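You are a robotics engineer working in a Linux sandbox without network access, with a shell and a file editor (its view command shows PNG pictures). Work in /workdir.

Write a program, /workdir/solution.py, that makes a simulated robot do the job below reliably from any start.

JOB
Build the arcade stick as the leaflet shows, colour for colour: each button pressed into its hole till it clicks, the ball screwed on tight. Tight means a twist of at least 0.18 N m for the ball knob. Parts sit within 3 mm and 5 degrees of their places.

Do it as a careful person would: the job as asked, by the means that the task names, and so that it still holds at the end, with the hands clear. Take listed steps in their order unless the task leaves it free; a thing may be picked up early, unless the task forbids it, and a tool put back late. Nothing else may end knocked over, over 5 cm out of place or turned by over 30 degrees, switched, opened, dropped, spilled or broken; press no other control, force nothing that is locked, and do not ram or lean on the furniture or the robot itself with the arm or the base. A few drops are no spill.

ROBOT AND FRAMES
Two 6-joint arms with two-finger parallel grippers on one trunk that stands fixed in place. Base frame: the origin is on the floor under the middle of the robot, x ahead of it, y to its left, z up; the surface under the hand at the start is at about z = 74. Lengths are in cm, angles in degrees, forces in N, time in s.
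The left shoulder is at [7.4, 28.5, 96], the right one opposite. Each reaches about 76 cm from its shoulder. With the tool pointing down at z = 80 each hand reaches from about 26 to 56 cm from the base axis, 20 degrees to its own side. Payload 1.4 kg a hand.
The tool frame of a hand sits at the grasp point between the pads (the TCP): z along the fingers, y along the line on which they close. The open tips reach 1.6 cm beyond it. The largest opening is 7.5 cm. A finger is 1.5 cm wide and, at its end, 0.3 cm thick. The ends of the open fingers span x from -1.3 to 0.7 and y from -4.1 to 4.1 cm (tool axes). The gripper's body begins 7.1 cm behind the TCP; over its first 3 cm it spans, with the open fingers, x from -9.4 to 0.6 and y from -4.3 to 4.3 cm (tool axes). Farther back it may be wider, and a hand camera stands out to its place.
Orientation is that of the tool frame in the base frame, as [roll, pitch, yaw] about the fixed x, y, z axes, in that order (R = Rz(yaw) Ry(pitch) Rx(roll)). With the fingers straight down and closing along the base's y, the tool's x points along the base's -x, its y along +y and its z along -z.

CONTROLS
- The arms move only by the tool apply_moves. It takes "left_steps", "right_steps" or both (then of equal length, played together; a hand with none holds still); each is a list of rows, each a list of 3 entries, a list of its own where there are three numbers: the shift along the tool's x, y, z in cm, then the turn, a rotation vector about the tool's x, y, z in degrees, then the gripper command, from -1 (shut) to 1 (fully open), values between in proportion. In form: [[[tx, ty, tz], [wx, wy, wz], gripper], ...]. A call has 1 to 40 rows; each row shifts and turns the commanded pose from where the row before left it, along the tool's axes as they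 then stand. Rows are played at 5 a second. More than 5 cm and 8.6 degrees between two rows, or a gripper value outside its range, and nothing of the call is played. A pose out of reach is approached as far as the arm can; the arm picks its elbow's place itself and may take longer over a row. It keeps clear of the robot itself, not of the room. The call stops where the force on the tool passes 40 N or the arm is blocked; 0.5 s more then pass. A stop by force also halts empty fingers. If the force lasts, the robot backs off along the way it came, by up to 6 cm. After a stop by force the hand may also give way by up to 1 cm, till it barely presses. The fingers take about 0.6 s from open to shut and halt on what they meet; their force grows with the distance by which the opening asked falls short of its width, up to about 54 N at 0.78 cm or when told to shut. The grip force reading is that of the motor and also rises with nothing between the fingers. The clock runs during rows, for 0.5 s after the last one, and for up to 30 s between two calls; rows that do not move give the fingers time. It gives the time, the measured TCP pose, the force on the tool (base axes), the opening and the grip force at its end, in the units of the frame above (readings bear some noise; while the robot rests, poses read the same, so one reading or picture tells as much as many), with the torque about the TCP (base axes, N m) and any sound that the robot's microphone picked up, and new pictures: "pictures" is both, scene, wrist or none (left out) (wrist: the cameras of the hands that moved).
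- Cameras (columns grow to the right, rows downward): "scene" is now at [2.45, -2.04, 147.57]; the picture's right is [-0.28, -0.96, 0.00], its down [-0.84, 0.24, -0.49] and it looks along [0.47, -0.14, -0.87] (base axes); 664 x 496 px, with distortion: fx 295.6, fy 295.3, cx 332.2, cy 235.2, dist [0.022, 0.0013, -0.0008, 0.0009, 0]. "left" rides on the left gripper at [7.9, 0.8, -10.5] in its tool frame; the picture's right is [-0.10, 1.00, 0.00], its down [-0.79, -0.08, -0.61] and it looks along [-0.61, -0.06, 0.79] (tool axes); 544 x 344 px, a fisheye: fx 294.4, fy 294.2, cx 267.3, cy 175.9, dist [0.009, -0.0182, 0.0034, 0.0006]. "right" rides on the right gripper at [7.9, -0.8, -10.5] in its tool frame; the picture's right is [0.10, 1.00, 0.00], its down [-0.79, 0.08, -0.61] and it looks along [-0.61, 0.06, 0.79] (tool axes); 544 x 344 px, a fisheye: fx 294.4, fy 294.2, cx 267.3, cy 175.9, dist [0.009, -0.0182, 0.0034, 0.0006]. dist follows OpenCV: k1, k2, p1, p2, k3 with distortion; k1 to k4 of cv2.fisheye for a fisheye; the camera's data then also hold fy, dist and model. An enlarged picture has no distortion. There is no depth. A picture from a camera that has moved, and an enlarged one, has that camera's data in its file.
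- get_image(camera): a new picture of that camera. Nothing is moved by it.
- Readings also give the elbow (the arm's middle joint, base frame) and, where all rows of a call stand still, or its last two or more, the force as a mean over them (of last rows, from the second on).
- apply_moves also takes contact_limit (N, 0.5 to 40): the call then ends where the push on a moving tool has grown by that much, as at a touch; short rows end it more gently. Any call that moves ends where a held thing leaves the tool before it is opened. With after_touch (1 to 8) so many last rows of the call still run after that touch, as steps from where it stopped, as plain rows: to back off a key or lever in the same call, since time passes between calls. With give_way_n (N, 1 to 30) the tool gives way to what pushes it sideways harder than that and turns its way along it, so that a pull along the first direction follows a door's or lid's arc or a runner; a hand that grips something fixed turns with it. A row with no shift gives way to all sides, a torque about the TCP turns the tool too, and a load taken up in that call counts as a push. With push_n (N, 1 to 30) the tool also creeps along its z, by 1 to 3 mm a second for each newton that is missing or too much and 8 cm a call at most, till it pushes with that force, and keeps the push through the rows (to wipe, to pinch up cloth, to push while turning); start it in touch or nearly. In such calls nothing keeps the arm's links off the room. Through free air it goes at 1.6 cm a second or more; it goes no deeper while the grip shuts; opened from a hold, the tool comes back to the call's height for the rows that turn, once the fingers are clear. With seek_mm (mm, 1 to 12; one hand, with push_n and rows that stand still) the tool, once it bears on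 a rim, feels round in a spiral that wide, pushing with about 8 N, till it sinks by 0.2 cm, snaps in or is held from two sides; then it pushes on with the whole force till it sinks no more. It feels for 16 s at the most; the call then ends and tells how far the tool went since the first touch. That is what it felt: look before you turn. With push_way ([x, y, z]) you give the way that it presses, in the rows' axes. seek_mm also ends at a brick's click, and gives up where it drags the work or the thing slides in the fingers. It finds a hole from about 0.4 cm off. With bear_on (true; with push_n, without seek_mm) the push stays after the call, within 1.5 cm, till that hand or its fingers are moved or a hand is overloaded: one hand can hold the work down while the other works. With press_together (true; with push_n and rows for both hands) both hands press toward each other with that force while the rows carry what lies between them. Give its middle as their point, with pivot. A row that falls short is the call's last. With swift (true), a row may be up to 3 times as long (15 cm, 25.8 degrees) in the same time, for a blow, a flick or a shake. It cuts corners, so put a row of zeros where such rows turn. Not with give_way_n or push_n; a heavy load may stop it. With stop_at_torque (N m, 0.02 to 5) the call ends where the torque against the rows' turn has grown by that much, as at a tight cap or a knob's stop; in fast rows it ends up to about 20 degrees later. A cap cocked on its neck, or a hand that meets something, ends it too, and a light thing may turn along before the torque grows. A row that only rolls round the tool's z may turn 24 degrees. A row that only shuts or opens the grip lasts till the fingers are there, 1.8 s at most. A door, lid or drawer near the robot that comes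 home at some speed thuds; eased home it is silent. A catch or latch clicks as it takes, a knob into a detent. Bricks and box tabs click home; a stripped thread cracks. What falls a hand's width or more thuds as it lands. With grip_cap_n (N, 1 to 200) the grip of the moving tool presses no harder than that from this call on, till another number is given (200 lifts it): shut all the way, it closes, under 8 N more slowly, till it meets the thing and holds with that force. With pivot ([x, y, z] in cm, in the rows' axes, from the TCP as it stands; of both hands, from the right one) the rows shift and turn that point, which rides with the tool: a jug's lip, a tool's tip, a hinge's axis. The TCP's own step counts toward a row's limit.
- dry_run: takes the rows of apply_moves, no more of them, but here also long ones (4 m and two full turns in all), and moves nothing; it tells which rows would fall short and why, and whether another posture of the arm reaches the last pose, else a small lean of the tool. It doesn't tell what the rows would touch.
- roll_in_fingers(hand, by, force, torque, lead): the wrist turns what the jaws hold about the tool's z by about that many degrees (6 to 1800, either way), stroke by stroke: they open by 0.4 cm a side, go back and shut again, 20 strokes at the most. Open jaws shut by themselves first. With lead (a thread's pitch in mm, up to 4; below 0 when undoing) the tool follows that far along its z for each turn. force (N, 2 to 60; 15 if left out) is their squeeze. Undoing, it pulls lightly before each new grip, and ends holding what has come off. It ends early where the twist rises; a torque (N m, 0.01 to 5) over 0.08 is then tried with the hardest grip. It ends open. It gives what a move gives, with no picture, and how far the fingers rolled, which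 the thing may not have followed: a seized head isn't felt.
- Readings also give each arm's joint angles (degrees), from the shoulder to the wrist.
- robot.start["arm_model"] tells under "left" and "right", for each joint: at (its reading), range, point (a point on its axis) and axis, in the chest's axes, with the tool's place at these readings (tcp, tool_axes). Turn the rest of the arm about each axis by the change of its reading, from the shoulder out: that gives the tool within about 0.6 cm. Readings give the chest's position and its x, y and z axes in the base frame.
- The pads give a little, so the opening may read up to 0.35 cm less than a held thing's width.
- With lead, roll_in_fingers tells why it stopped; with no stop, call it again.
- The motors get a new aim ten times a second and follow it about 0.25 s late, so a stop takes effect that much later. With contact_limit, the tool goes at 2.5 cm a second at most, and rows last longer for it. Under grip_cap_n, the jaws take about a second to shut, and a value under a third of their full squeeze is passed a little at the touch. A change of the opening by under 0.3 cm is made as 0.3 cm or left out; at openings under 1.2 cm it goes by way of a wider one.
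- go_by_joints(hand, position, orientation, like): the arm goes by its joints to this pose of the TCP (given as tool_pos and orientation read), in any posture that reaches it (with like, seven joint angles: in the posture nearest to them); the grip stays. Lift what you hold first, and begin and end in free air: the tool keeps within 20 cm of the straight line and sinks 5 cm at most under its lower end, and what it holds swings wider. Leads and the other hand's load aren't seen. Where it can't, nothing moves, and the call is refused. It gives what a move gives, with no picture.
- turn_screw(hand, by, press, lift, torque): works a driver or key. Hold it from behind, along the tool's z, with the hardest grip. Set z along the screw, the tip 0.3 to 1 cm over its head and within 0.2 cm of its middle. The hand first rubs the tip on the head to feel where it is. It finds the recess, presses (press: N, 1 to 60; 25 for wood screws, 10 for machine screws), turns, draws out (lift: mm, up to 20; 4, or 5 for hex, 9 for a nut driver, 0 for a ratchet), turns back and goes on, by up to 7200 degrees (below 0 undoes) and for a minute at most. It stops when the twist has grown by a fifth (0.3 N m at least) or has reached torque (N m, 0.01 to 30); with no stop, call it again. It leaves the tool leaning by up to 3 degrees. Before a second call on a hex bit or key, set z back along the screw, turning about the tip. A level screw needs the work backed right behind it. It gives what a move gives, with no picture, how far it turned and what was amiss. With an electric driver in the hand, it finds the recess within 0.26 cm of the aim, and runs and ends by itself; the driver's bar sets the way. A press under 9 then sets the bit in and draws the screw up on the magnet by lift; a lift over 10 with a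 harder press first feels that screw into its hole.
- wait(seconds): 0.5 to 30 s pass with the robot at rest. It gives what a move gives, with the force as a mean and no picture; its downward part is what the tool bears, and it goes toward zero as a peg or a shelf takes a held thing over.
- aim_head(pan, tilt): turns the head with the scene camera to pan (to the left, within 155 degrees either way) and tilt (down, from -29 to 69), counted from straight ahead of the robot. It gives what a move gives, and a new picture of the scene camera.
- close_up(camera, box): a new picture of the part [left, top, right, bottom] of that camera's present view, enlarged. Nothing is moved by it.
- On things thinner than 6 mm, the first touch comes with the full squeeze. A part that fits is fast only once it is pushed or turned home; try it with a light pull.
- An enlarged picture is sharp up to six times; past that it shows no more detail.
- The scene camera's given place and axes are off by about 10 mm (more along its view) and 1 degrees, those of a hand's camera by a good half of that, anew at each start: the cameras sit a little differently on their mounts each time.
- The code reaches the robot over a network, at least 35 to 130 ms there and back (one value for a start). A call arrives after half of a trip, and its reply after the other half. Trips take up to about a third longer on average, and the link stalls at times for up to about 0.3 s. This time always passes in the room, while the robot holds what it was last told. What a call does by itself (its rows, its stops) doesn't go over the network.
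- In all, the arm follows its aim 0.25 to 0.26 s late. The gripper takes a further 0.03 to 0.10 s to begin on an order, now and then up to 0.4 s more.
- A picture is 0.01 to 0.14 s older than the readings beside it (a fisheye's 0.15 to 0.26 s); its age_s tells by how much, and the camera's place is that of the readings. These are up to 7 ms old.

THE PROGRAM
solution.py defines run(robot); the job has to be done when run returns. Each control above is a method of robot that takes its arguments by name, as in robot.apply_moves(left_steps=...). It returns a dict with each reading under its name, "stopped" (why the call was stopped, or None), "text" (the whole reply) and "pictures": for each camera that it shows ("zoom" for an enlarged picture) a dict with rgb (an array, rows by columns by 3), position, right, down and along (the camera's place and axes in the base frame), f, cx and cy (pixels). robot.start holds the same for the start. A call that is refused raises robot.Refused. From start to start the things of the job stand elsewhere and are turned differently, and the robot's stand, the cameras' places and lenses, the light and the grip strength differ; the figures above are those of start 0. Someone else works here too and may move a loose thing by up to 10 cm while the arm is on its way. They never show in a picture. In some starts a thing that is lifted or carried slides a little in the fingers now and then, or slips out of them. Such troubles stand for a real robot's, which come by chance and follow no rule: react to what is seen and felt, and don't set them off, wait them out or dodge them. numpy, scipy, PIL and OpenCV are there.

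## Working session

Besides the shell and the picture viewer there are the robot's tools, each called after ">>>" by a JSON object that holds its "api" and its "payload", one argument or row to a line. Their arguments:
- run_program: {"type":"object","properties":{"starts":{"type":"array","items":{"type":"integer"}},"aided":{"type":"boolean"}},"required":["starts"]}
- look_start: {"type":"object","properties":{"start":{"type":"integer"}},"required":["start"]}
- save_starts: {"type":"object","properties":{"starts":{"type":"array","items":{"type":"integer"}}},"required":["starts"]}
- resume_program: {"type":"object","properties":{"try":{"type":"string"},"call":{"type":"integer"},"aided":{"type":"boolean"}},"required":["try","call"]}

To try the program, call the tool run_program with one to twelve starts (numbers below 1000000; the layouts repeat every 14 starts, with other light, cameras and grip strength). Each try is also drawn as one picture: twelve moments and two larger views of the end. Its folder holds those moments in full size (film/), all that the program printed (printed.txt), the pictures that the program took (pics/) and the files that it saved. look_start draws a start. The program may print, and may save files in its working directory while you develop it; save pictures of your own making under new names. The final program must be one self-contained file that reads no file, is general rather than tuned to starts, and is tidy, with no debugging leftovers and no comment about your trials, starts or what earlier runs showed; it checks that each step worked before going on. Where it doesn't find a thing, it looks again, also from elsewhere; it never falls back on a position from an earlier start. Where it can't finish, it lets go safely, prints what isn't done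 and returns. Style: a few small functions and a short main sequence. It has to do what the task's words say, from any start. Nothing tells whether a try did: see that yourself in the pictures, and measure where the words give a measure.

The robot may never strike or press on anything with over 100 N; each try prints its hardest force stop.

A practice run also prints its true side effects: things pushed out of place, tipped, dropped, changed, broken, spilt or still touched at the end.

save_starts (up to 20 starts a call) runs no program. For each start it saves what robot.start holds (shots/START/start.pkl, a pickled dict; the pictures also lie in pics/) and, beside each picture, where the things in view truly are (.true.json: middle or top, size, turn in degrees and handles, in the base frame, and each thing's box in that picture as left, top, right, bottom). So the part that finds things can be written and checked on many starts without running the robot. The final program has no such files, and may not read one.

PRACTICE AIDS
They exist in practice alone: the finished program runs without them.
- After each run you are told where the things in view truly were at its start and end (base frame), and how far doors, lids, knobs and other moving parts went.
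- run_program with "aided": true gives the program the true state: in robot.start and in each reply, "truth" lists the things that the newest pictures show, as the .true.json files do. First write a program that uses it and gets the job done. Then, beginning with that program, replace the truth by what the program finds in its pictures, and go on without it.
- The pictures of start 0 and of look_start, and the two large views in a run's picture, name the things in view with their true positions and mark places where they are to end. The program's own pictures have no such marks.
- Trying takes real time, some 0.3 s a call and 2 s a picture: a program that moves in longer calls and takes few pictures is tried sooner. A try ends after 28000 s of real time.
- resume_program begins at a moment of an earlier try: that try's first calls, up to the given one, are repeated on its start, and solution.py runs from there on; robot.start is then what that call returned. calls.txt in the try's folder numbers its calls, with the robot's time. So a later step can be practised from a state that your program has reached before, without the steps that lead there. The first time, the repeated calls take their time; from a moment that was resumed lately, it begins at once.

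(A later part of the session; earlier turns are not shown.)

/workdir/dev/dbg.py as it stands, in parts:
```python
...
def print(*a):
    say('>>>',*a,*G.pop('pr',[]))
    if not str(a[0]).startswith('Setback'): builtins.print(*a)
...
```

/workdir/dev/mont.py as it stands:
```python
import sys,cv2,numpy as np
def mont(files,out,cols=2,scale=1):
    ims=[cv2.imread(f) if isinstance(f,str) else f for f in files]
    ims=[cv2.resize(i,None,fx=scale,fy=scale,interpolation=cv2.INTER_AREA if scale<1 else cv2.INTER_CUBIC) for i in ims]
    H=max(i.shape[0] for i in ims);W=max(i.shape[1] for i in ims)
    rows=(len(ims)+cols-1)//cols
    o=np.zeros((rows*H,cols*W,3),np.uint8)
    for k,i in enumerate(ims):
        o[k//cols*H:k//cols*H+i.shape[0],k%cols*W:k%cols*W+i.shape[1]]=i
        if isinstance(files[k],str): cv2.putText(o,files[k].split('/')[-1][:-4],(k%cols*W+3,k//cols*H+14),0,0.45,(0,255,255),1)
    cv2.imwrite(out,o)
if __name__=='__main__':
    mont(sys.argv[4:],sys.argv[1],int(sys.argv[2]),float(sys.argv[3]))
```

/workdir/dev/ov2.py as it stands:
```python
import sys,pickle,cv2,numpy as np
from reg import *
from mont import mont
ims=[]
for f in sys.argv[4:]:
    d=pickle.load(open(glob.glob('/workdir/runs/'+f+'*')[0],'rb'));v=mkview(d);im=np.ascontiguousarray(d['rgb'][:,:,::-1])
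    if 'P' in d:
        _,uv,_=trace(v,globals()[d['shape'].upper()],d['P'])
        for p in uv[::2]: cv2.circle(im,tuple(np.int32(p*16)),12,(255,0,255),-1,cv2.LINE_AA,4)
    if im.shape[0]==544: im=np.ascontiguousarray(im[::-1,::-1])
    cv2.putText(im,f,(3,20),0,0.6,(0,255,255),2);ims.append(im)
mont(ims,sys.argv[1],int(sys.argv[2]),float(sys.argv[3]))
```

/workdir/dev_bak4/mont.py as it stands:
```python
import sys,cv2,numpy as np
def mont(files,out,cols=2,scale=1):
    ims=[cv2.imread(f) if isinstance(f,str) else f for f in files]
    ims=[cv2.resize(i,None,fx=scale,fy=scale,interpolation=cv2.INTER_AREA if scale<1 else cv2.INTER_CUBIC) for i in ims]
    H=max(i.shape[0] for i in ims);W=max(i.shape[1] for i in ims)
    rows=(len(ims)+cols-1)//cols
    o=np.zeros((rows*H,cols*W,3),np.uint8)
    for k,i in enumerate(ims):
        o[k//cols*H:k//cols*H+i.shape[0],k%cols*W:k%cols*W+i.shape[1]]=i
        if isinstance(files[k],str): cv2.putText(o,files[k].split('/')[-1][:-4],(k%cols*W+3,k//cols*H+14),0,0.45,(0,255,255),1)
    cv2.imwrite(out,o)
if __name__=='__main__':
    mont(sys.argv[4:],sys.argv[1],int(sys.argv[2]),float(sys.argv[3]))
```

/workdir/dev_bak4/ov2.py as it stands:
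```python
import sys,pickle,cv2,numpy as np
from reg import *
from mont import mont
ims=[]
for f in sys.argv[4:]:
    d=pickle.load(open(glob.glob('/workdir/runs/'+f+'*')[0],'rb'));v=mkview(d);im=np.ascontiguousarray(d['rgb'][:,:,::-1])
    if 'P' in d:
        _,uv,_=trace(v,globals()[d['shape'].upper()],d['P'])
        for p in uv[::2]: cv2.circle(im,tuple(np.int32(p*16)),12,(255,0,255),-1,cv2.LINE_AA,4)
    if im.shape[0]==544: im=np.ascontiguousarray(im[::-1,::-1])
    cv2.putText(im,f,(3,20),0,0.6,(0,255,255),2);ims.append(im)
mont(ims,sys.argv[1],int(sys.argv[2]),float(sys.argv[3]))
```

>>> {"api": "run_program", "payload": {
  "starts": [28,30,32,33,36,37,39,41],
  "aided": true
}}

```text
start 28: the program ran to its end; ended at 949 s after 505 calls; force stops 0; side effects: none; picture: runs/028_start28/film.png
truly, at the start (base frame, cm): arcade stick case middle [58.0, -12.0, 79.2], turned -90.0 degrees; shaft sleeve middle [39.8, 0.3, 75.3], turned -46.0 degrees; dust washer middle [51.2, 12.0, 75.8], turned -90.0 degrees; arcade button middle [52.1, -38.9, 76.3], turned -165.0 degrees; arcade button middle [32.5, -2.1, 75.4], turned -154.0 degrees; arcade button middle [35.3, -16.0, 75.4], turned 177.0 degrees; arcade button middle [32.7, -8.4, 75.4], turned -164.0 degrees; arcade button middle [43.4, -42.2, 75.4], turned -12.0 degrees; arcade button middle [32.9, 16.4, 75.4], turned -71.0 degrees; arcade button middle [31.0, 6.2, 75.4], turned 93.0 degrees; arcade button middle [34.7, -37.7, 75.4], turned 161.0 degrees; ball knob middle [35.6, -27.7, 75.7], turned -142.0 degrees; arcade stick work board middle [57.2, -12.0, 74.8], turned -90.0 degrees
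truly, at the end (base frame, cm): arcade stick case middle [58.0, -11.9, 79.2], turned -90.0 degrees; shaft sleeve middle [58.1, -4.0, 81.2], turned -42.0 degrees; dust washer middle [58.0, -4.0, 80.0], turned -113.0 degrees; arcade button middle [52.1, -38.8, 76.3], turned -165.0 degrees; arcade button middle [32.5, -2.1, 75.4], turned -154.0 degrees; arcade button middle [35.3, -16.0, 75.4], turned 177.0 degrees; arcade button middle [32.7, -8.4, 75.4], turned -164.0 degrees; arcade button middle [43.4, -42.2, 75.4], turned -12.0 degrees; arcade button middle [32.9, 16.4, 75.4], turned -71.0 degrees; arcade button middle [31.0, 6.2, 75.4], turned 93.0 degrees; arcade button middle [34.7, -37.7, 75.4], turned 161.0 degrees; ball knob middle [58.1, -4.1, 84.1], turned 175.0 degrees; teal t-shirt middle [60.2, 32.0, 75.1], its own corners (two of the hem, then the upper outer ends) [[44.5, 27.4, 74.9], [44.5, 36.6, 75.0], [54.7, 42.0, 75.0], [54.7, 21.9, 75.0]], the middle of its top edge [41.9, 32.0, 74.2], 28% lying open

start 30: the program ran to its end; ended at 1010 s after 528 calls; force stops 0; side effects: none; picture: runs/028_start30/film.png
truly, at the start (base frame, cm): arcade stick case middle [63.6, -0.6, 79.2], turned -89.0 degrees; shaft sleeve middle [43.1, 4.1, 75.3], turned -152.0 degrees; dust washer middle [56.6, 23.3, 75.8], turned -89.0 degrees; arcade button middle [63.6, -24.8, 76.3], turned -22.0 degrees; arcade button middle [37.3, 15.1, 75.4], turned 60.0 degrees; arcade button middle [39.4, -4.3, 75.4], turned 156.0 degrees; arcade button middle [35.9, 6.1, 75.4], turned -23.0 degrees; arcade button middle [55.5, -22.0, 76.3], turned -103.0 degrees; arcade button middle [49.6, 2.4, 76.3], turned -89.0 degrees; arcade button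 middle [42.9, 22.7, 75.4], turned 4.0 degrees; arcade button middle [49.6, -23.2, 76.3], turned 144.0 degrees; ball knob middle [35.9, -18.2, 75.7], turned -122.0 degrees; arcade stick work board middle [62.8, -0.6, 74.8], turned -89.0 degrees
truly, at the end (base frame, cm): arcade stick case middle [63.7, -0.5, 79.2], turned -90.0 degrees; shaft sleeve middle [63.6, 7.3, 81.2], turned -121.0 degrees; dust washer middle [63.6, 7.3, 80.0], turned -112.0 degrees; arcade button middle [63.6, -24.9, 76.3], turned -22.0 degrees; arcade button middle [37.3, 15.1, 75.4], turned 60.0 degrees; arcade button middle [39.4, -4.3, 75.4], turned 156.0 degrees; arcade button middle [35.9, 6.1, 75.4], turned -23.0 degrees; arcade button middle [55.6, -22.0, 76.3], turned -103.0 degrees; arcade button middle [49.7, 2.4, 76.3], turned -90.0 degrees; arcade button middle [42.9, 22.7, 75.4], turned 4.0 degrees; arcade button middle [49.7, -23.2, 76.3], turned 144.0 degrees; ball knob middle [63.6, 7.3, 84.1], turned -148.0 degrees

start 32: the program ran to its end; ended at 1016 s after 545 calls; force stops 0; side effects: none; picture: runs/028_start32/film.png
truly, at the start (base frame, cm): arcade stick case middle [58.0, -7.0, 79.2], turned -90.0 degrees; shaft sleeve middle [39.9, 18.6, 74.7], turned 90.0 degrees; dust washer middle [51.2, 17.0, 75.8], turned -90.0 degrees; arcade button middle [32.2, -18.6, 75.4], turned 30.0 degrees; arcade button middle [45.4, 18.0, 76.3], turned -14.0 degrees; arcade button middle [32.4, -5.4, 75.4], turned -102.0 degrees; arcade button middle [35.1, -11.7, 75.4], turned 171.0 degrees; arcade button middle [37.5, -27.8, 75.4], turned -28.0 degrees; arcade button middle [36.5, 4.0, 75.4], turned 122.0 degrees; arcade button middle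 [35.9, 16.1, 75.4], turned 140.0 degrees; arcade button middle [44.8, -29.7, 76.3], turned 55.0 degrees; ball knob middle [56.0, -31.0, 76.6], turned -121.0 degrees; arcade stick work board middle [57.2, -7.0, 74.8], turned -90.0 degrees
truly, at the end (base frame, cm): arcade stick case middle [58.1, -7.0, 79.2], turned -91.0 degrees; shaft sleeve middle [58.2, 0.8, 81.2], turned -5.0 degrees; dust washer middle [58.3, 0.8, 80.0], turned -148.0 degrees; arcade button middle [32.2, -18.6, 75.4], turned 30.0 degrees; arcade button middle [45.5, 18.0, 76.3], turned -14.0 degrees; arcade button middle [32.4, -5.4, 75.4], turned -102.0 degrees; arcade button middle [35.1, -11.7, 75.4], turned 171.0 degrees; arcade button middle [37.5, -27.8, 75.4], turned -28.0 degrees; arcade button middle [36.5, 4.0, 75.4], turned 122.0 degrees; arcade button middle [35.9, 16.1, 75.4], turned 140.0 degrees; arcade button middle [44.9, -29.7, 76.3], turned 55.0 degrees; ball knob middle [58.2, 0.8, 84.1], turned -167.0 degrees; teal t-shirt middle [60.2, 37.0, 75.1], its own corners (two of the hem, then the upper outer ends) [[44.5, 32.4, 74.9], [44.5, 41.6, 75.0], [54.7, 47.0, 75.0], [54.7, 26.9, 75.0]], the middle of its top edge [41.9, 37.0, 74.2], 28% lying open

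start 33: the program ran to its end; ended at 861 s after 468 calls; force stops 0; side effects: none; picture: runs/028_start33/film.png
truly, at the start (base frame, cm): arcade stick case middle [58.0, -2.0, 79.2], turned -90.0 degrees; shaft sleeve middle [31.5, 23.0, 75.3], turned 140.0 degrees; dust washer middle [51.2, 22.0, 75.8], turned -90.0 degrees; arcade button middle [33.8, -23.3, 75.4], turned 29.0 degrees; arcade button middle [35.3, -3.0, 75.4], turned 152.0 degrees; arcade button middle [30.6, 3.4, 75.4], turned 178.0 degrees; arcade button middle [29.3, 13.2, 75.4], turned 37.0 degrees; arcade button middle [37.8, -13.7, 75.4], turned -83.0 degrees; arcade button middle [44.0, 1.2, 76.3], turned -90.0 degrees; arcade button middle [45.1, 20.4, 76.3], turned 71.0 degrees; arcade button middle [30.8, -9.2, 75.4], turned 117.0 degrees; ball knob middle [51.1, -27.0, 76.6], turned 116.0 degrees; arcade stick work board middle [57.2, -2.0, 74.8], turned -90.0 degrees
truly, at the end (base frame, cm): arcade stick case middle [58.0, -2.0, 79.2], turned -90.0 degrees; shaft sleeve middle [58.1, 5.8, 81.2], turned 160.0 degrees; dust washer middle [58.1, 5.8, 80.0], turned -113.0 degrees; arcade button middle [33.8, -23.3, 75.4], turned 29.0 degrees; arcade button middle [35.3, -3.0, 75.4], turned 152.0 degrees; arcade button middle [30.6, 3.4, 75.4], turned 178.0 degrees; arcade button middle [29.3, 13.2, 75.4], turned 37.0 degrees; arcade button middle [37.8, -13.7, 75.4], turned -83.0 degrees; arcade button middle [44.1, 1.1, 76.3], turned -90.0 degrees; arcade button middle [45.2, 20.4, 76.3], turned 71.0 degrees; arcade button middle [30.8, -9.2, 75.4], turned 117.0 degrees; ball knob middle [58.1, 5.8, 84.1], turned 73.0 degrees; teal t-shirt middle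 [60.2, 42.0, 75.1], its own corners (two of the hem, then the upper outer ends) [[44.5, 37.4, 74.9], [44.5, 46.6, 75.0], [54.7, 52.0, 75.0], [54.7, 31.9, 75.0]], the middle of its top edge [41.9, 42.0, 74.2], 28% lying open

start 36: the program ran to its end; ended at 1284 s after 1011 calls; force stops 0; side effects: arcade ball on the floor; picture: runs/028_start36/film.png
truly, at the start (base frame, cm): arcade stick case middle [68.0, 8.0, 79.2], turned -90.0 degrees; shaft sleeve middle [38.4, 18.6, 75.3], turned -154.0 degrees; dust washer middle [61.2, 32.0, 75.8], turned -90.0 degrees; arcade button middle [45.6, -2.3, 75.4], turned 81.0 degrees; arcade button middle [54.7, 34.1, 76.3], turned 90.0 degrees; arcade button middle [46.2, 5.3, 75.4], turned 60.0 degrees; arcade button middle [56.3, 27.1, 76.3], turned 0.0 degrees; arcade button middle [46.9, -20.0, 75.4], turned 112.0 degrees; arcade button middle [41.6, 12.2, 75.4], turned 68.0 degrees; arcade button middle [46.8, 21.1, 75.4], turned 48.0 degrees; arcade button middle [46.9, -9.5, 75.4], turned 59.0 degrees; ball knob middle [56.5, -17.5, 76.6], turned 174.0 degrees
truly, at the end (base frame, cm): arcade stick case middle [68.1, 8.0, 79.2], turned -90.0 degrees; shaft sleeve middle [68.1, 15.8, 81.2], turned -159.0 degrees; dust washer middle [68.1, 15.8, 80.0], turned -122.0 degrees; arcade button middle [45.6, -2.3, 75.4], turned 81.0 degrees; arcade button middle [54.8, 34.1, 76.3], turned 90.0 degrees; arcade button middle [40.0, 5.3, 75.4], turned 59.0 degrees; arcade button middle [56.4, 27.1, 76.3], turned 0.0 degrees; arcade button middle [46.9, -20.0, 75.4], turned 112.0 degrees; arcade button middle [38.8, 12.5, 75.4], turned 67.0 degrees; arcade button middle [46.8, 21.1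, 75.4], turned 48.0 degrees; arcade button middle [46.9, -9.5, 75.4], turned 59.0 degrees; ball knob middle [15.6, 70.6, 1.7], turned 4.0 degrees
Traceback (most recent call last):
  File "solution.py", line 1417, in run
    try: main(Spy(robot))
         ~~~~^^^^^^^^^^^^
  File "solution.py", line 1423, in main
    j.slip_on(SLEEVE,'blue');j.slip_on(WASHER,'orange');j.fit_ball('blue');say('done')
                                                        ~~~~~~~~~~^^^^^^^^
  File "solution.py", line 1287, in fit_ball
    ball = self.bring(BALL, colour, STICK)
  File "solution.py", line 1348, in g
    r=f(*a,**k)
  File "solution.py", line 1265, in bring
    raise Trouble(f"the {colour} {shape.name} could not be fitted")
<run_path>.Trouble: the blue ball could not be fitted

start 37: the program ran to its end; ended at 956 s after 507 calls; force stops 0; side effects: none; picture: runs/028_start37/film.png
truly, at the start (base frame, cm): arcade stick case middle [68.2, 9.6, 79.2], turned -90.0 degrees; shaft sleeve middle [46.4, 8.6, 75.3], turned -119.0 degrees; dust washer middle [61.4, 33.6, 75.8], turned -90.0 degrees; arcade button middle [41.5, -10.4, 75.4], turned -82.0 degrees; arcade button middle [37.8, 26.2, 75.4], turned -25.0 degrees; arcade button middle [45.5, 3.9, 75.4], turned 93.0 degrees; arcade button middle [44.0, 13.5, 75.4], turned 172.0 degrees; arcade button middle [62.9, -17.3, 76.3], turned -154.0 degrees; arcade button middle [54.2, 12.7, 76.3], turned -90.0 degrees; arcade button middle [37.5, 10.6, 75.4], turned 129.0 degrees; arcade button middle [47.4, -6.6, 75.4], turned -49.0 degrees; ball knob middle [65.6, -10.2, 76.6], turned 26.0 degrees
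truly, at the end (base frame, cm): arcade stick case middle [68.4, 9.6, 79.2], turned -91.0 degrees; shaft sleeve middle [68.5, 17.4, 81.2], turned -129.0 degrees; dust washer middle [68.6, 17.4, 80.0], turned -106.0 degrees; arcade button middle [41.5, -10.4, 75.4], turned -82.0 degrees; arcade button middle [37.8, 26.2, 75.4], turned -25.0 degrees; arcade button middle [45.5, 3.9, 75.4], turned 93.0 degrees; arcade button middle [44.0, 13.5, 75.4], turned 172.0 degrees; arcade button middle [63.0, -17.3, 76.3], turned -154.0 degrees; arcade button middle [54.4, 12.7, 76.3], turned -90.0 degrees; arcade button middle [37.5, 10.6, 75.4], turned 129.0 degrees; arcade button middle [47.4, -6.6, 75.4], turned -49.0 degrees; ball knob middle [68.5, 17.4, 84.1], turned -27.0 degrees

start 39: the program ran to its end; ended at 928 s after 478 calls; force stops 0; side effects: none; picture: runs/028_start39/film.png
truly, at the start (base frame, cm): arcade stick case middle [58.0, -2.0, 79.2], turned -90.0 degrees; shaft sleeve middle [40.0, 3.2, 75.3], turned 107.0 degrees; dust washer middle [51.2, 22.0, 75.8], turned -90.0 degrees; arcade button middle [37.1, -14.6, 75.4], turned 130.0 degrees; arcade button middle [41.7, 22.6, 76.3], turned -2.0 degrees; arcade button middle [34.1, 15.9, 75.4], turned -65.0 degrees; arcade button middle [44.0, 7.5, 76.3], turned -90.0 degrees; arcade button middle [39.0, -29.6, 75.6], turned 20.0 degrees; arcade button middle [33.9, 6.0, 75.4], turned -158.0 degrees; arcade button middle [32.9, -4.1, 75.4], turned 171.0 degrees; arcade button middle [34.7, -32.4, 75.4], turned 40.0 degrees; ball knob middle [56.4, -28.7, 76.6], turned 39.0 degrees; arcade stick work board middle [57.2, -2.0, 74.8], turned -90.0 degrees
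truly, at the end (base frame, cm): arcade stick case middle [58.0, -2.0, 79.2], turned -90.0 degrees; shaft sleeve middle [58.1, 5.8, 81.2], turned 83.0 degrees; dust washer middle [58.0, 5.8, 80.0], turned -113.0 degrees; arcade button middle [37.1, -14.6, 75.4], turned 130.0 degrees; arcade button middle [41.8, 22.6, 76.3], turned -2.0 degrees; arcade button middle [34.1, 15.9, 75.4], turned -65.0 degrees; arcade button middle [44.1, 7.4, 76.3], turned -90.0 degrees; arcade button middle [39.0, -29.6, 75.6], turned 20.0 degrees; arcade button middle [33.9, 6.0, 75.4], turned -158.0 degrees; arcade button middle [32.9, -4.1, 75.4], turned 171.0 degrees; arcade button middle [34.7, -32.4, 75.4], turned 40.0 degrees; ball knob middle [58.1, 5.8, 84.1], turned -4.0 degrees; teal t-shirt middle [60.2, 42.0, 75.1], its own corners (two of the hem, then the upper outer ends) [[44.5, 37.4, 74.9], [44.5, 46.6, 75.0], [54.7, 52.0, 75.0], [54.7, 31.9, 75.0]], the middle of its top edge [41.9, 42.0, 74.2], 28% lying open

start 41: the program ran to its end; ended at 1037 s after 532 calls; force stops 0; side effects: none; picture: runs/028_start41/film.png
truly, at the start (base frame, cm): arcade stick case middle [63.0, -7.0, 79.2], turned -90.0 degrees; shaft sleeve middle [35.8, -2.1, 75.3], turned -94.0 degrees; dust washer middle [56.2, 17.0, 75.8], turned -90.0 degrees; arcade button middle [58.5, -37.5, 75.6], turned 9.0 degrees; arcade button middle [35.4, 9.5, 75.4], turned -89.0 degrees; arcade button middle [37.4, -13.0, 75.4], turned -137.0 degrees; arcade button middle [34.5, 18.9, 75.4], turned 65.0 degrees; arcade button middle [40.1, -26.8, 75.4], turned 15.0 degrees; arcade button middle [36.7, 3.2, 75.4], turned -164.0 degrees; arcade button middle [46.9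, 12.4, 76.3], turned -170.0 degrees; arcade button middle [51.2, -31.5, 76.3], turned -74.0 degrees; ball knob middle [58.2, -28.5, 76.6], turned -114.0 degrees; arcade stick work board middle [62.2, -7.0, 74.8], turned -90.0 degrees
truly, at the end (base frame, cm): arcade stick case middle [63.2, -7.0, 79.2], turned -91.0 degrees; shaft sleeve middle [63.2, 0.8, 81.2], turned -52.0 degrees; dust washer middle [63.2, 0.7, 80.0], turned -113.0 degrees; arcade button middle [58.5, -37.5, 75.6], turned 9.0 degrees; arcade button middle [35.4, 9.5, 75.4], turned -89.0 degrees; arcade button middle [37.4, -13.0, 75.4], turned -137.0 degrees; arcade button middle [34.5, 18.9, 75.4], turned 65.0 degrees; arcade button middle [40.1, -26.8, 75.4], turned 15.0 degrees; arcade button middle [30.9, 0.4, 75.4], turned -165.0 degrees; arcade button middle [47.1, 12.4, 76.3], turned -170.0 degrees; arcade button middle [51.3, -31.5, 76.3], turned -74.0 degrees; ball knob middle [63.3, 0.8, 84.1], turned -163.0 degrees
```

```bash
cd /workdir/runs; sed -n '/== blue ball/,$p' 028_start36/dbg.txt | grep -vE 'offset|find_case' | cut -c1-330 | head -50
```

```text
== blue ball [0.  7.8 0. ] call 202 t 236.6 wall 372
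    k27 seated blue ball none 0.16 0.11 [0.01 7.8  4.26] d [ 0.01 -0.    0.1 ] tilt 0.1 (array([-11.5, -25.5,  -3.4]), 0, 174.0)
    survey r(-26,4) r(-23,-10) y(-21,-17) y(-14,26) g(-22,-2) g(-21,-28) w(-20,13) w(-11,19) b(-11,-25) b(-0,8) o(-26,5) o(-2,7)
    k28 inspect blue ball OK 0.90 0.97 [-11.39 -25.56  -3.54] d [ 0.08 -0.28 -0.1 ] tilt 0.0 (array([-11.5, -25.5,  -3.4]), 0, 174.0)
  plan left lean 56 from [-11.46 -25.54  -5.1 ] to None
    k29 find_part blue ball OK 0.95 0.91 [-11.44 -25.65  -3.13] d [ 0.03 -0.11  0.31] tilt 0.2 (array([-11.5, -25.5,  -3.4]), 0, 174.0)
    k30 find_part blue ball OK 0.87 0.78 [-11.5  -25.62  -3.4 ] d [-0.03 -0.09  0.04] tilt 0.3 (array([-11.5, -25.5,  -3.4]), 0, 174.0)
    picked tool [-11.82 -25.07  -3.06] dq [-0.08  0.57 -0.15  0.05 -0.11  0.12] F [6.2, -5.2, 0.2] w 3.32 25.9
    k31 find_panel marks 315 cam z 6.4 
    k32 find_hold blue ball OK 0.85 0.91 [-0.03  7.17  6.67] d [ 0.45 -0.16 -0.04] tilt 1.0 (array([-0.5,  7.3,  6.6]), 1, -143.0)
    k33 find_panel marks 356 cam z 5.5 
    k34 find_hold blue ball OK 0.72 0.94 [0.47 7.64 5.92] d [ 0.5  -0.16 -0.06] tilt 0.3 (array([-0.5,  8. ,  5.9]), 0, -142.0)
    feel 1.29 15 foot [ 0.1  -0.18  1.44] | 2.8(0.5) 2.5(1.6) 2.3(1.6) 2.0(1.5) 1.9(1.5) 1.8(1.7) 1.8(1.7) 1.7(1.5) 1.4(1.3) 1.3(0.4) 1.3(0.4) 1.3(0.5,0.5:4) 1.4(0.6,1:2) 1.3(0.7,1.5:3)
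>>> Setback: the blue ball is not properly in the fingers.
    k35 seated blue ball none 0.15 0.11 [0.   7.8  4.26] d [0.   0.   0.09] tilt 0.1 (array([-11.7, -25.2,  -3.4]), 0, 173.0)
    survey r(-26,4) r(-23,-10) y(-21,-17) y(-14,26) g(-22,-2) g(-21,-28) w(-20,13) w(-11,19) b(-12,-25) b(-0,8) o(-2,7)
    k36 inspect blue ball OK 0.85 0.97 [-11.53 -25.28  -3.57] d [ 0.08 -0.29 -0.14] tilt 0.0 (array([-11.7, -25.2,  -3.4]), 0, 173.0)
  plan left lean 56 from [-11.64 -25.24  -5.1 ] to None
    k37 find_part blue ball OK 0.99 0.89 [-11.64 -25.4   -3.15] d [-0.01 -0.15  0.28] tilt 0.1 (array([-11.7, -25.2,  -3.4]), 0, 173.0)
    k38 find_part blue ball OK 0.80 0.66 [-11.34 -25.47  -3.47] d [ 0.29 -0.23 -0.03] tilt 0.6 (array([-11.7, -25.2,  -3.4]), 0, 173.0)
    picked tool [-12.13 -24.93  -3.25] dq [ 0.45  0.96 -0.68  0.16  0.02  0.01] F [-10.8, 10.6, 2.9] w 3.28 26.1
    k39 find_panel marks 334 cam z 6.2 
    k40 find_hold blue ball OK 0.73 0.92 [0.17 7.66 6.68] d [ 0.59 -0.21  0.07] tilt 1.4 (array([-0.7,  7.9,  6.7]), 2, -179.0)
    k41 find_panel marks 345 cam z 5.6 
    k42 find_hold blue ball OK 0.72 0.91 [0.14 7.69 6.27] d [0.01 0.01 0.  ] tilt 0.6 (array([-0.8,  8. ,  6.2]), 1, -179.0)
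    feel 0.16 25 foot [ 0.1  -0.07  0.36] | 1.3(0.5) 1.1(0.8) 1.1(0.5) 1.1(0.7) 0.9(1.1,0.5:1) 1.0(0.9) 1.0(0.8,0.5:3) 0.5(2.0,1:2) 0.2(2.7,0.5:2) 0.4(0.9) 0.3(0.9,0.5:3) 0.4(1.4) 0.3(1.2,0.5:3) 0.3(1.3,1:4) 0.3(1.3,1.5:4) 0.3(1.2,2:5) 0.3(1.2,2.5:5) 0.2w(1.1,2.5:5) 0.2w(1.1,2.5:6) 0.2w(0.7,2.5:4) 0.2w(0.7,2.5:4) 0.2w(0.8,2.5:6)
    k43 seated blue ball none 0.15 0.11 [0.   7.81 4.27] d [0.   0.01 0.11] tilt 0.1 (array([-15. ,  14.3,  -3.4]), 126, -25.0)
    survey r(-26,4) r(-23,-10) y(-21,-17) y(-14,26) g(-22,-2) g(-21,-28) w(-20,13) w(-11,19) w(12,16) b(-15,14) b(-0,8) o(-2,7)
    k44 inspect blue ball OK 0.75 0.95 [-15.13  14.27  -3.21] d [-0.11 -0.11  0.22] tilt 0.0 (array([-15. ,  14.3,  -3.4]), 126, -25.0)
  plan left lean 44 from [-14.98  14.34  -5.1 ] to None
    k45 find_part blue ball OK 0.93 0.84 [-15.13  14.46  -3.43] d [-0.15  0.12  0.01] tilt 0.1 (array([-15. ,  14.3,  -3.4]), 126, -25.0)
    k46 find_part blue ball OK 0.94 0.71 [-14.99  14.32  -3.45] d [-0.01 -0.02 -0.01] tilt 0.9 (array([-15. ,  14.3,  -3.4]), 126, -25.0)
    picked tool [-15.52  14.5   -3.2 ] dq [ 0.18  0.55 -0.24  0.28 -0.29  0.11] F [-1.4, 0.7, 1.4] w 3.36 21.1
    k47 find_panel marks 370 cam z 9.9 
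    k48 find_hold blue ball OK 0.75 0.92 [0.63 7.67 7.4 ] d [ 0.6  -0.23 -0.15] tilt 0.2 (array([-0.1,  7.9,  7.5]), 126, -10.0)
    k49 find_panel marks 396 cam z 8.7 
    k50 find_hold blue ball OK 0.65 0.94 [0.59 7.62 5.79] d [ 0.53 -0.15 -0.18] tilt 1.0 (array([-0.6,  8. ,  6.1]), 126, -10.0)
    feel 1.14 13 foot [ 0.25 -0.03  1.22] | 2.5(0.5) 2.2(0.4) 2.0(0.3) 1.7(0.4) 1.6(0.3) 1.3(0.3) 1.2(0.6) 1.2(0.9) 1.2(1.2) 1.1(1.7,0.5:2) 1.2(1.8,1:1) 1.1(1.7,1.5:2)
>>> Setback: the blue ball is not properly in the fingers.
    k51 seated blue ball none 0.15 0.10 [-0.    7.82  4.27] d [-0.    0.02  0.1 ] tilt 0.1 (array([-15.7,  14.9,  -3.4]), 126, -26.0)
    survey r(-26,4) r(-23,-10) y(-21,-17) y(-14,26) g(-22,-2) g(-21,-28) w(-20,13) w(-11,19) w(12,16) b(-16,15) b(-0,8) o(-26,5) o(-2,7)
    k52 inspect blue ball OK 0.85 0.98 [-15.18  15.2   -4.1 ] d [ 0.45  0.08 -0.66] tilt 0.0 (array([-15.7,  14.9,  -3.4]), 126, -26.0)
  plan left lean 44 from [-15.62  14.99  -5.1 ] to None
    k53 find_part blue ball OK 0.95 0.83 [-15.89  14.89  -3.42] d [-0.27 -0.1   0.01] tilt 0.1 (array([-15.7,  14.9,  -3.4]), 126, -26.0)
    k54 find_part blue ball OK 0.70 0.70 [-15.    14.86  -3.65] d [ 0.62 -0.13 -0.21] tilt 0.3 (array([-15.7,  14.9,  -3.4]), 126, -26.0)
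    picked tool [-15.99  15.18  -3.1 ] dq [ 0.39  0.39 -0.22  0.3  -0.02  0.36] F [-0.7, -1.1, 1.3] w 3.36 21.5
    k55 find_panel marks 360 cam z 10.2 
    k56 find_hold blue ball OK 0.91 0.89 [-0.4   8.25  8.22] d [-0.47  0.11  0.26] tilt 0.3 (array([-0.3,  8.2,  8. ]), 125, -34.0)
    k57 find_panel marks 358 cam z 7.8 
    k58 find_hold blue ball OK 0.95 0.92 [-0.05  7.74  5.73] d [ 0.04 -0.02 -0.01] tilt 0.5 (array([0. , 7.7, 5.5]), 125, -34.0)
```

```bash
cd /workdir/runs; for s in 28 30 32 33 37 39 41; do echo "#### $s $(grep '^  stroke' 028_start$s/dbg.txt | head -1)"; sed -n '/== blue ball/,$p' 028_start$s/dbg.txt | python3 -c "
import sys,re
o=[]
for l in sys.stdin:
    if l.startswith('    stroke'): p=l.split(); o.append(f'{p[1]}/{p[2]}'+(f'({p[-1]})' if G else '') if (G:=any('G' in x for x in o)) or 1 else '')
    elif l.startswith(('GRIP','END')):
        y=re.findall(r\"'([a-z ]+)', (-?[\d.]+)\",l); o.append('\n G'+l.split()[1][:2]+' '+','.join(v for n,v in y))
    elif 'heard' in l and l.split()[1:]: o.append(l.strip())
    elif '!!' in l or '>>>' in l or 'stopped' in l: o.append(l.strip()[:120])
print(' '.join(o).replace('\n','|'))
"; done
```

```text
#### 28   stroke right 19 44
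0.07/0.15 0.04/0.06 0.02/0.11 0.12/0.14 0.06/0.13 0.04/0.12 0.11/0.12 0.07/0.13 0.12/0.12 0.10/0.14 0.03/0.1 0.04/0.09 0.08/0.13 0.11/0.15 0.10/0.1 0.04/0.07 0.03/0.08 0.11/0.16 0.02/0.12 0.01/0.01 0.00/0.02 0.12/0.08 0.07/0.09 0.01/0.13 0.14/0.2 !! 388 apply_moves ['stopped in row 16 (right hand): the held thing left the tool; the commanded pose is now the measure >>> Setback: the right arm was stopped (stopped in row 16 (right hand): the held thing left the tool; the commanded pose 0.38/0.47 !! 408 apply_moves ['stopped in row 18 (right hand): the held thing left the tool; the commanded pose is now the measure >>> Setback: the right arm was stopped (stopped in row 18 (right hand): the held thing left the tool; the commanded pose 0.25/0.29 0.38/0.43 | G25 -90.0,-161.0 !! 442 apply_moves ['stopped in row 18 (right hand): the held thing left the tool; the commanded pose is now the measure the right arm was stopped (stopped in row 18 (right hand): the held thing left the tool; the commanded pose is now the m | G32 -90.0,-162.0 0.19/0.2(32.2) | G32 -90.0,-163.0 0.17/0.2(27.6) | G40 -90.0,-168.0 0.15/0.23(30.3) | G40 -90.0,-169.0 0.42/0.53(28.3) | G48 -90.0,-170.0 0.23/0.21(42.4) | G48 -90.0,-177.0 0.12/0.12(38.9) | G60 -90.0,-178.0 0.68/0.77(44.5) | G60 -90.0,176.0 0.40/0.52(44.2) | G[( -90.0,175.0
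#### 30   stroke left 19 48
0.08/0.13 0.05/0.11 0.07/0.11 0.00/0.07 0.06/0.12 0.07/0.08 0.07/0.11 0.09/0.13 0.03/0.08 0.10/0.12 0.04/0.08 0.09/0.15 0.08/0.11 0.04/0.07 0.03/0.08 0.06/0.15 0.06/0.1 0.02/0.08 0.04/0.11 0.07/0.09 0.08/0.1 -0.02/0.03 0.07/0.08 0.16/0.2 0.04/0.11 0.09/0.16 0.25/0.26 !! 386 apply_moves ["left hand out of reach, approached as far as the arm can: row 1 (row 1: the arm can't take that pos >>> Setback: the left arm was stopped (out of reach). !! 403 apply_moves ["left hand out of reach, approached as far as the arm can: row 1 (row 1: the arm can't take that pos >>> Setback: the left arm was stopped (out of reach). 0.26/0.36 !! 425 apply_moves ["left hand out of reach, approached as far as the arm can: row 1 (row 1: the arm can't take that pos >>> Setback: the left arm was stopped (out of reach). 0.23/0.29 0.32/0.41 | G25 -90.0,-130.0 0.35/0.43(24.3) | G32 -90.0,-131.0 !! 467 apply_moves ['stopped in row 19 (left hand): the held thing left the tool; the commanded pose is now the measured the left arm was stopped (stopped in row 19 (left hand): the held thing left the tool; the commanded pose is now the mea | G32 -90.0,-132.0 !! 475 apply_moves ['stopped in row 18 (left hand): the held thing left the tool; the commanded pose is now the measured the left arm was stopped (stopped in row 18 (left hand): the held thing left the tool; the commanded pose is now the mea | G40 -90.0,-133.0 0.34/0.45(33.1) | G40 -90.0,-136.0 !! 490 apply_moves ['stopped in row 16 (left hand): the held thing left the tool; the commanded pose is now the measured the left arm was stopped (stopped in row 16 (left hand): the held thing left the tool; the commanded pose is now the mea | G48 -90.0,-137.0 0.25/0.34(51.0) | G48 -90.0,-142.0 !! 505 apply_moves ['stopped in row 17 (left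 hand): the held thing left the tool; the commanded pose is now the measured the left arm was stopped (stopped in row 17 (left hand): the held thing left the tool; the commanded pose is now the mea | G60 -90.0,-143.0 !! 513 apply_moves ['stopped in row 17 (left hand): the held thing left the tool; the commanded pose is now the measured the left arm was stopped (stopped in row 17 (left hand): the held thing left the tool; the commanded pose is now the mea | G60 -90.0,-147.0 !! 521 apply_moves ['stopped in row 19 (left hand): the held thing left the tool; the commanded pose is now the measured the left arm was stopped (stopped in row 19 (left hand): the held thing left the tool; the commanded pose is now the mea | G[( -90.0,-148.0
#### 32   stroke left 19 48
0.04/0.08 0.04/0.1 -0.01/0.08 0.01/0.09 0.07/0.08 0.04/0.11 0.09/0.12 0.03/0.09 0.03/0.06 0.11/0.07 0.13/0.14 -0.05/0.02 0.02/0.05 0.06/0.11 0.07/0.09 -0.01/0.05 -0.03/0.04 0.03/0.08 0.10/0.08 0.08/0.15 0.07/0.09 0.09/0.17 0.08/0.1 0.01/0.05 0.15/0.26 0.21/0.3 0.31/0.35 | G25 -90.0,-137.0 !! 481 apply_moves ['stopped in row 16 (left hand): the held thing left the tool; the commanded pose is now the measured the left arm was stopped (stopped in row 16 (left hand): the held thing left the tool; the commanded pose is now the mea | G32 -90.0,-137.0 0.31/0.35(30.3) | G32 -90.0,-143.0 0.19/0.23(28.5) | G40 -90.0,-145.0 0.19/0.24(32.4) | G40 -90.0,-148.0 0.14/0.25(32.6) | G48 -90.0,-149.0 0.49/0.54(48.3) | G48 -91.0,-157.0 0.61/0.67(46.0) | G60 -91.0,-158.0 0.68/0.77(57.4) | G60 -91.0,-164.0 0.69/0.78(58.1) | G[( -91.0,-167.0
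#### 33   stroke left 19 36
0.06/0.12 0.06/0.12 -0.03/0.06 0.06/0.1 0.05/0.12 -0.01/0.07 0.06/0.1 0.05/0.11 0.03/0.09 0.07/0.12 0.09/0.14 -0.01/0.07 0.10/0.12 0.02/0.13 0.01/0.09 0.10/0.15 0.07/0.1 0.05/0.11 0.12/0.14 -0.07/0.03 0.09/0.14 -0.02/0.07 0.07/0.13 0.17/0.12 0.39/0.48 0.18/0.34 0.40/0.43 0.36/0.43 | G25 -90.0,107.0 0.34/0.41(22.8) | G32 -90.0,106.0 0.46/0.56(28.4) | G32 -90.0,105.0 0.37/0.44(28.4) | G40 -90.0,104.0 0.45/0.56(40.4) | G40 -90.0,83.0 !! 426 apply_moves ['stopped in row 18 (left hand): the held thing left the tool; the commanded pose is now the measured the left arm was stopped (stopped in row 18 (left hand): the held thing left the tool; the commanded pose is now the mea | G48 -90.0,82.0 0.76/0.88(50.6) | G48 -90.0,79.0 !! 442 apply_moves ["left hand out of reach, approached as far as the arm can: row 1 (row 1: the arm can't take that pos the left arm was stopped (out of reach) | G60 -90.0,75.0 !! 453 apply_moves ['stopped in row 18 (left hand): the held thing left the tool; the commanded pose is now the measured the left arm was stopped (stopped in row 18 (left hand): the held thing left the tool; the commanded pose is now the mea | G60 -90.0,74.0 0.72/0.84(48.8) | G[( -90.0,73.0
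#### 37   stroke left 19 56
0.22/0.16 0.08/0.11 0.07/0.09 0.10/0.11 0.06/0.04 0.11/0.08 0.10/0.13 0.08/0.07 0.12/0.11 0.08/0.08 0.16/0.16 0.09/0.08 0.09/0.11 0.11/0.12 0.05/0.1 0.06/0.09 0.16/0.15 0.12/0.11 0.10/0.12 0.04/0.09 0.09/0.1 0.09/0.09 0.20/0.2 0.12/0.13 0.17/0.27 0.03/0.12 0.06/0.21 0.15/0.25 0.21/0.32 0.28/0.38 | G25 -90.0,9.0 0.20/0.26(28.2) | G32 -90.0,8.0 0.20/0.21(28.2) | G32 -90.0,4.0 0.30/0.42(31.2) | G40 -90.0,1.0 0.38/0.46(34.8) | G40 -90.0,0.0 0.25/0.37(34.4) | G48 -90.0,-1.0 0.51/0.63(40.4) | G48 -90.0,-8.0 0.20/0.31(41.7) | G60 -90.0,-10.0 0.67/0.81(60.1) | G60 -90.0,-18.0 0.87/0.96(59.5) | G[( -91.0,-27.0
#### 39   stroke left 19 36
0.14/0.13 0.20/0.18 0.10/0.13 0.07/0.1 0.00/0.09 0.03/0.07 0.12/0.06 0.12/0.13 0.10/0.09 0.14/0.14 0.06/0.07 0.08/0.11 0.12/0.13 0.00/0.09 0.10/0.08 0.02/0.07 -0.02/-0.01 0.06/0.07 0.05/0.08 0.09/0.09 0.10/0.09 0.13/0.15 0.09/0.09 0.03/0.07 0.37/0.45 !! 372 apply_moves ['stopped in row 18 (left hand): the held thing left the tool; the commanded pose is now the measured >>> Setback: the left arm was stopped (stopped in row 18 (left hand): the held thing left the tool; the commanded pose i 0.36/0.38 0.43/0.45 | G25 -90.0,27.0 0.49/0.47(21.2) | G32 -90.0,26.0 0.28/0.33(33.0) | G32 -90.0,18.0 0.67/0.78(32.1) | G40 -90.0,16.0 0.28/0.36(29.6) | G40 -90.0,15.0 0.61/0.64(32.1) | G48 -90.0,14.0 0.58/0.63(41.9) | G48 -90.0,-1.0 !! 455 apply_moves ['stopped in row 18 (left hand): the held thing left the tool; the commanded pose is now the measured the left arm was stopped (stopped in row 18 (left hand): the held thing left the tool; the commanded pose is now the mea | G60 -90.0,-2.0 !! 463 apply_moves ['stopped in row 17 (left hand): the held thing left the tool; the commanded pose is now the measured the left arm was stopped (stopped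 in row 17 (left hand): the held thing left the tool; the commanded pose is now the mea | G60 -90.0,-3.0 !! 471 apply_moves ['stopped in row 17 (left hand): the held thing left the tool; the commanded pose is now the measured the left arm was stopped (stopped in row 17 (left hand): the held thing left the tool; the commanded pose is now the mea | G[( -90.0,-4.0
#### 41   stroke left 18 56
0.02/0.1 0.08/0.1 0.16/0.18 0.01/0.06 0.11/0.1 0.12/0.1 0.01/0.06 -0.10/-0.01 0.16/0.14 0.13/0.11 0.06/0.04 0.05/0.06 0.01/0.01 0.08/0.1 0.15/0.13 0.13/0.14 0.04/0.03 0.10/0.11 0.01/0.01 0.03/0.02 0.11/0.1 0.14/0.12 0.14/0.14 0.17/0.15 0.16/0.15 0.42/0.4 0.20/0.33 0.34/0.37 0.13/0.28 0.17/0.2 0.35/0.46 0.33/0.37 | G25 -90.0,-118.0 0.23/0.33(21.6) | G32 -90.0,-120.0 0.62/0.72(29.7) | G32 -90.0,-121.0 0.57/0.65(32.1) | G40 -90.0,-123.0 0.29/0.34(33.0) | G40 -90.0,-133.0 0.67/0.74(33.1) | G48 -90.0,-134.0 0.56/0.68(40.8) | G48 -90.0,-137.0 0.67/0.77(43.0) | G60 -90.0,-139.0 1.03/1.17(58.8) | G60 -91.0,-160.0 0.95/1.08(59.6) | G[( -91.0,-163.0
```

```bash
cd /workdir/dev; python3 ov2.py /tmp/a.png 4 0.85 028_start36/k032 028_start36/k034 028_start36/k038 028_start36/k040 028_start36/k048 028_start36/k050 028_start36/k054 028_start36/k058; grep -A1 -E "386 apply|403 apply" ../runs/028_start30/dbg.txt | cut -c1-400; sed -n '/k58 find_hold/,$p' ../runs/028_start36/dbg.txt | grep -E 'feel|>>>|seated|plan' | cut -c1-200 | head -24
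```

```text
   !! 386 apply_moves ["left hand out of reach, approached as far as the arm can: row 1 (row 1: the arm can't take that pose from this posture; short by 0.0 cm and 3.0 degrees)"]
>>> Setback: the left arm was stopped (out of reach).
--
   !! 403 apply_moves ["left hand out of reach, approached as far as the arm can: row 1 (row 1: the arm can't take that pose from this posture; short by 0.0 cm and 3.0 degrees)"]
>>> Setback: the left arm was stopped (out of reach).
    feel 0.41 18 foot [0.03 0.12 0.52] | 1.0(0.9) 1.0(1.5) 0.7(0.9) 0.6(1.1) 0.6(3.2) 0.5(3.4,0.5:3) 0.5(2.2,1:2) 0.5(1.7,1.5:2) 0.5(1.5,2:3) 0.4(1.2,2.5:3) 0.4w(1.2,2.5:2) 0.4w(2.0,2.5:3) 0.4w(3.2,2.
    feel -0.09 7 foot [-0.32  0.05 -0.09] | 1.1(1.2) 0.6(0.9) 0.6(0.7) 0.6(0.7) 0.7(2.0) -0.1(3.2,0.5:0)
    k67 seated blue ball none 0.14 0.09 [-0.02  7.89  4.45] d [-0.02  0.09  0.28] tilt 0.2 (array([-24.6,   3.7,  -4.3]), 102, -150.0)
  plan left lean 8 from [-24.52   3.71  -6.  ] to (array([-32., -12.,  -6.]), array([0., 0., 1.]))
>>> Setback: the blue ball is not where it was.
    k70 seated blue ball none 0.15 0.10 [0.   7.81 4.27] d [0.   0.01 0.1 ] tilt 0.1 (array([-24.6,   3.7,  -4.3]), 102, -150.0)
  plan left lean 4 from [-24.52   3.71  -6.  ] to (array([-20.,  24.,  -6.]), array([0., 0., 1.]))
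    feel 1.44 11 foot [0.01 0.11 1.51] | 2.3(0.5) 2.1(0.9) 1.7(2.7) 1.5(1.3) 1.5(0.4) 1.5(0.3) 1.5(0.3) 1.5(0.4,0.5:4) 1.4(0.4,1:4) 1.4(0.4,1.5:4)
    k74 seated blue ball none 0.15 0.09 [-0.02  7.89  4.44] d [-0.02  0.09  0.27] tilt 0.2 (array([-20. ,  23.9,  -4.4]), 101, -127.0)
  plan left lean 44 from [-20.03  24.04  -6.  ] to None
    feel 0.42 24 foot [0.37 0.1  0.52] | 1.2(1.1) 1.2(0.7) 1.0(0.8) 0.8(1.4) 0.6(2.8) 0.5(5.0) 0.5(5.1) 0.5(4.6,0.5:2) 0.5(3.8,1:3) 0.5(2.9,1.5:2) 0.5(1.4,1:2) 0.5(0.4,1.5:1) 0.5(0.7,2:2) 0.4(3.1,2.5:
    feel 0.48 19 foot [ 0.13 -0.05  0.56] | 1.3(0.7) 0.7(1.1) 0.6(0.7) 0.7(0.8) 0.5(1.6) 0.6(3.5) 0.5(5.1,0.5:1) 0.5(5.1,1:2) 0.5(5.2,1.5:4) 0.5(4.8,2:4) 0.5(2.8,2.5:4) 0.5w(0.3,2.5:1) 0.4w(3.1,2.5:4)
    feel 1.3 12 foot [0.69 0.05 1.38] | 2.4(0.8) 2.0(1.5) 1.8(1.9) 1.4(2.6) 1.3(0.7) 1.3(3.6) 1.3(6.3) 1.3(6.8) 1.3(6.6,0.5:2) 1.3(6.6,1:0) 1.3(6.0,1.5:-2)
>>> Setback: the blue ball is not properly in the fingers.
    k90 seated blue ball none 0.15 0.10 [-0.    7.82  4.26] d [-0.    0.02  0.1 ] tilt 0.2 (array([-20. ,  24. ,  -4.4]), 101, -127.0)
  plan left lean 48 from [-20.    24.13  -6.  ] to None
    feel 0.05 2 foot [-0.13 -0.08  0.01] | 0.1(1.5)
    k98 seated blue ball none 0.16 0.11 [0.   7.8  4.26] d [0.  0.  0.1] tilt 0.1 (array([-26.9,   0.6,  -4.3]), 102, -59.0)
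  plan left lean 24 from [-26.92   0.65  -6.  ] to (array([-32., -18.,  -6.]), array([0., 0., 1.]))
    feel 1.56 10 foot [ 0.23 -0.41  1.61] | 2.2(1.0) 1.9(2.0) 1.6(2.3) 1.6(0.8) 1.6(0.9) 1.6(3.6) 1.6(4.1,0.5:2) 1.6(4.4,1:3) 1.6(4.0,1.5:4)
    k102 seated blue ball none 0.15 0.10 [-0.    7.82  4.26] d [-0.    0.02  0.09] tilt 0.1 (array([-32.2, -17. ,  -4.3]), 102, 91.0)
  plan left lean 48 from [-32.23 -17.11  -6.  ] to None
    feel 0.46 25 foot [ 0.41 -0.28  0.58] | 1.3(1.0) 1.4(0.8) 0.6(3.4,0.5:-0) 0.6(0.7) 0.6(0.7) 0.6(1.1) 0.5(3.9,0.5:2) 0.5(4.2,1:1) 0.5(4.1,1.5:2) 0.5(3.6,2:1) 0.5(3.1,2.5:1) 0.5w(1.2,2.5:1) 0.4w(4.7
    feel 0.41 25 foot [ 0.26 -0.27  0.6 ] | 1.2(5.6) 0.8(4.8) 0.7(1.6) 0.6(0.6) 0.5(0.7) 0.6(0.8) 0.6(2.2,0.5:-1) 0.5(2.6,1:-0) 0.5(4.7,1.5:1) 0.4(4.5,2:0) 0.4(4.5,1.5:-1) 0.5(3.8,2:0) 0.5(2.0,2.5:0) 
```

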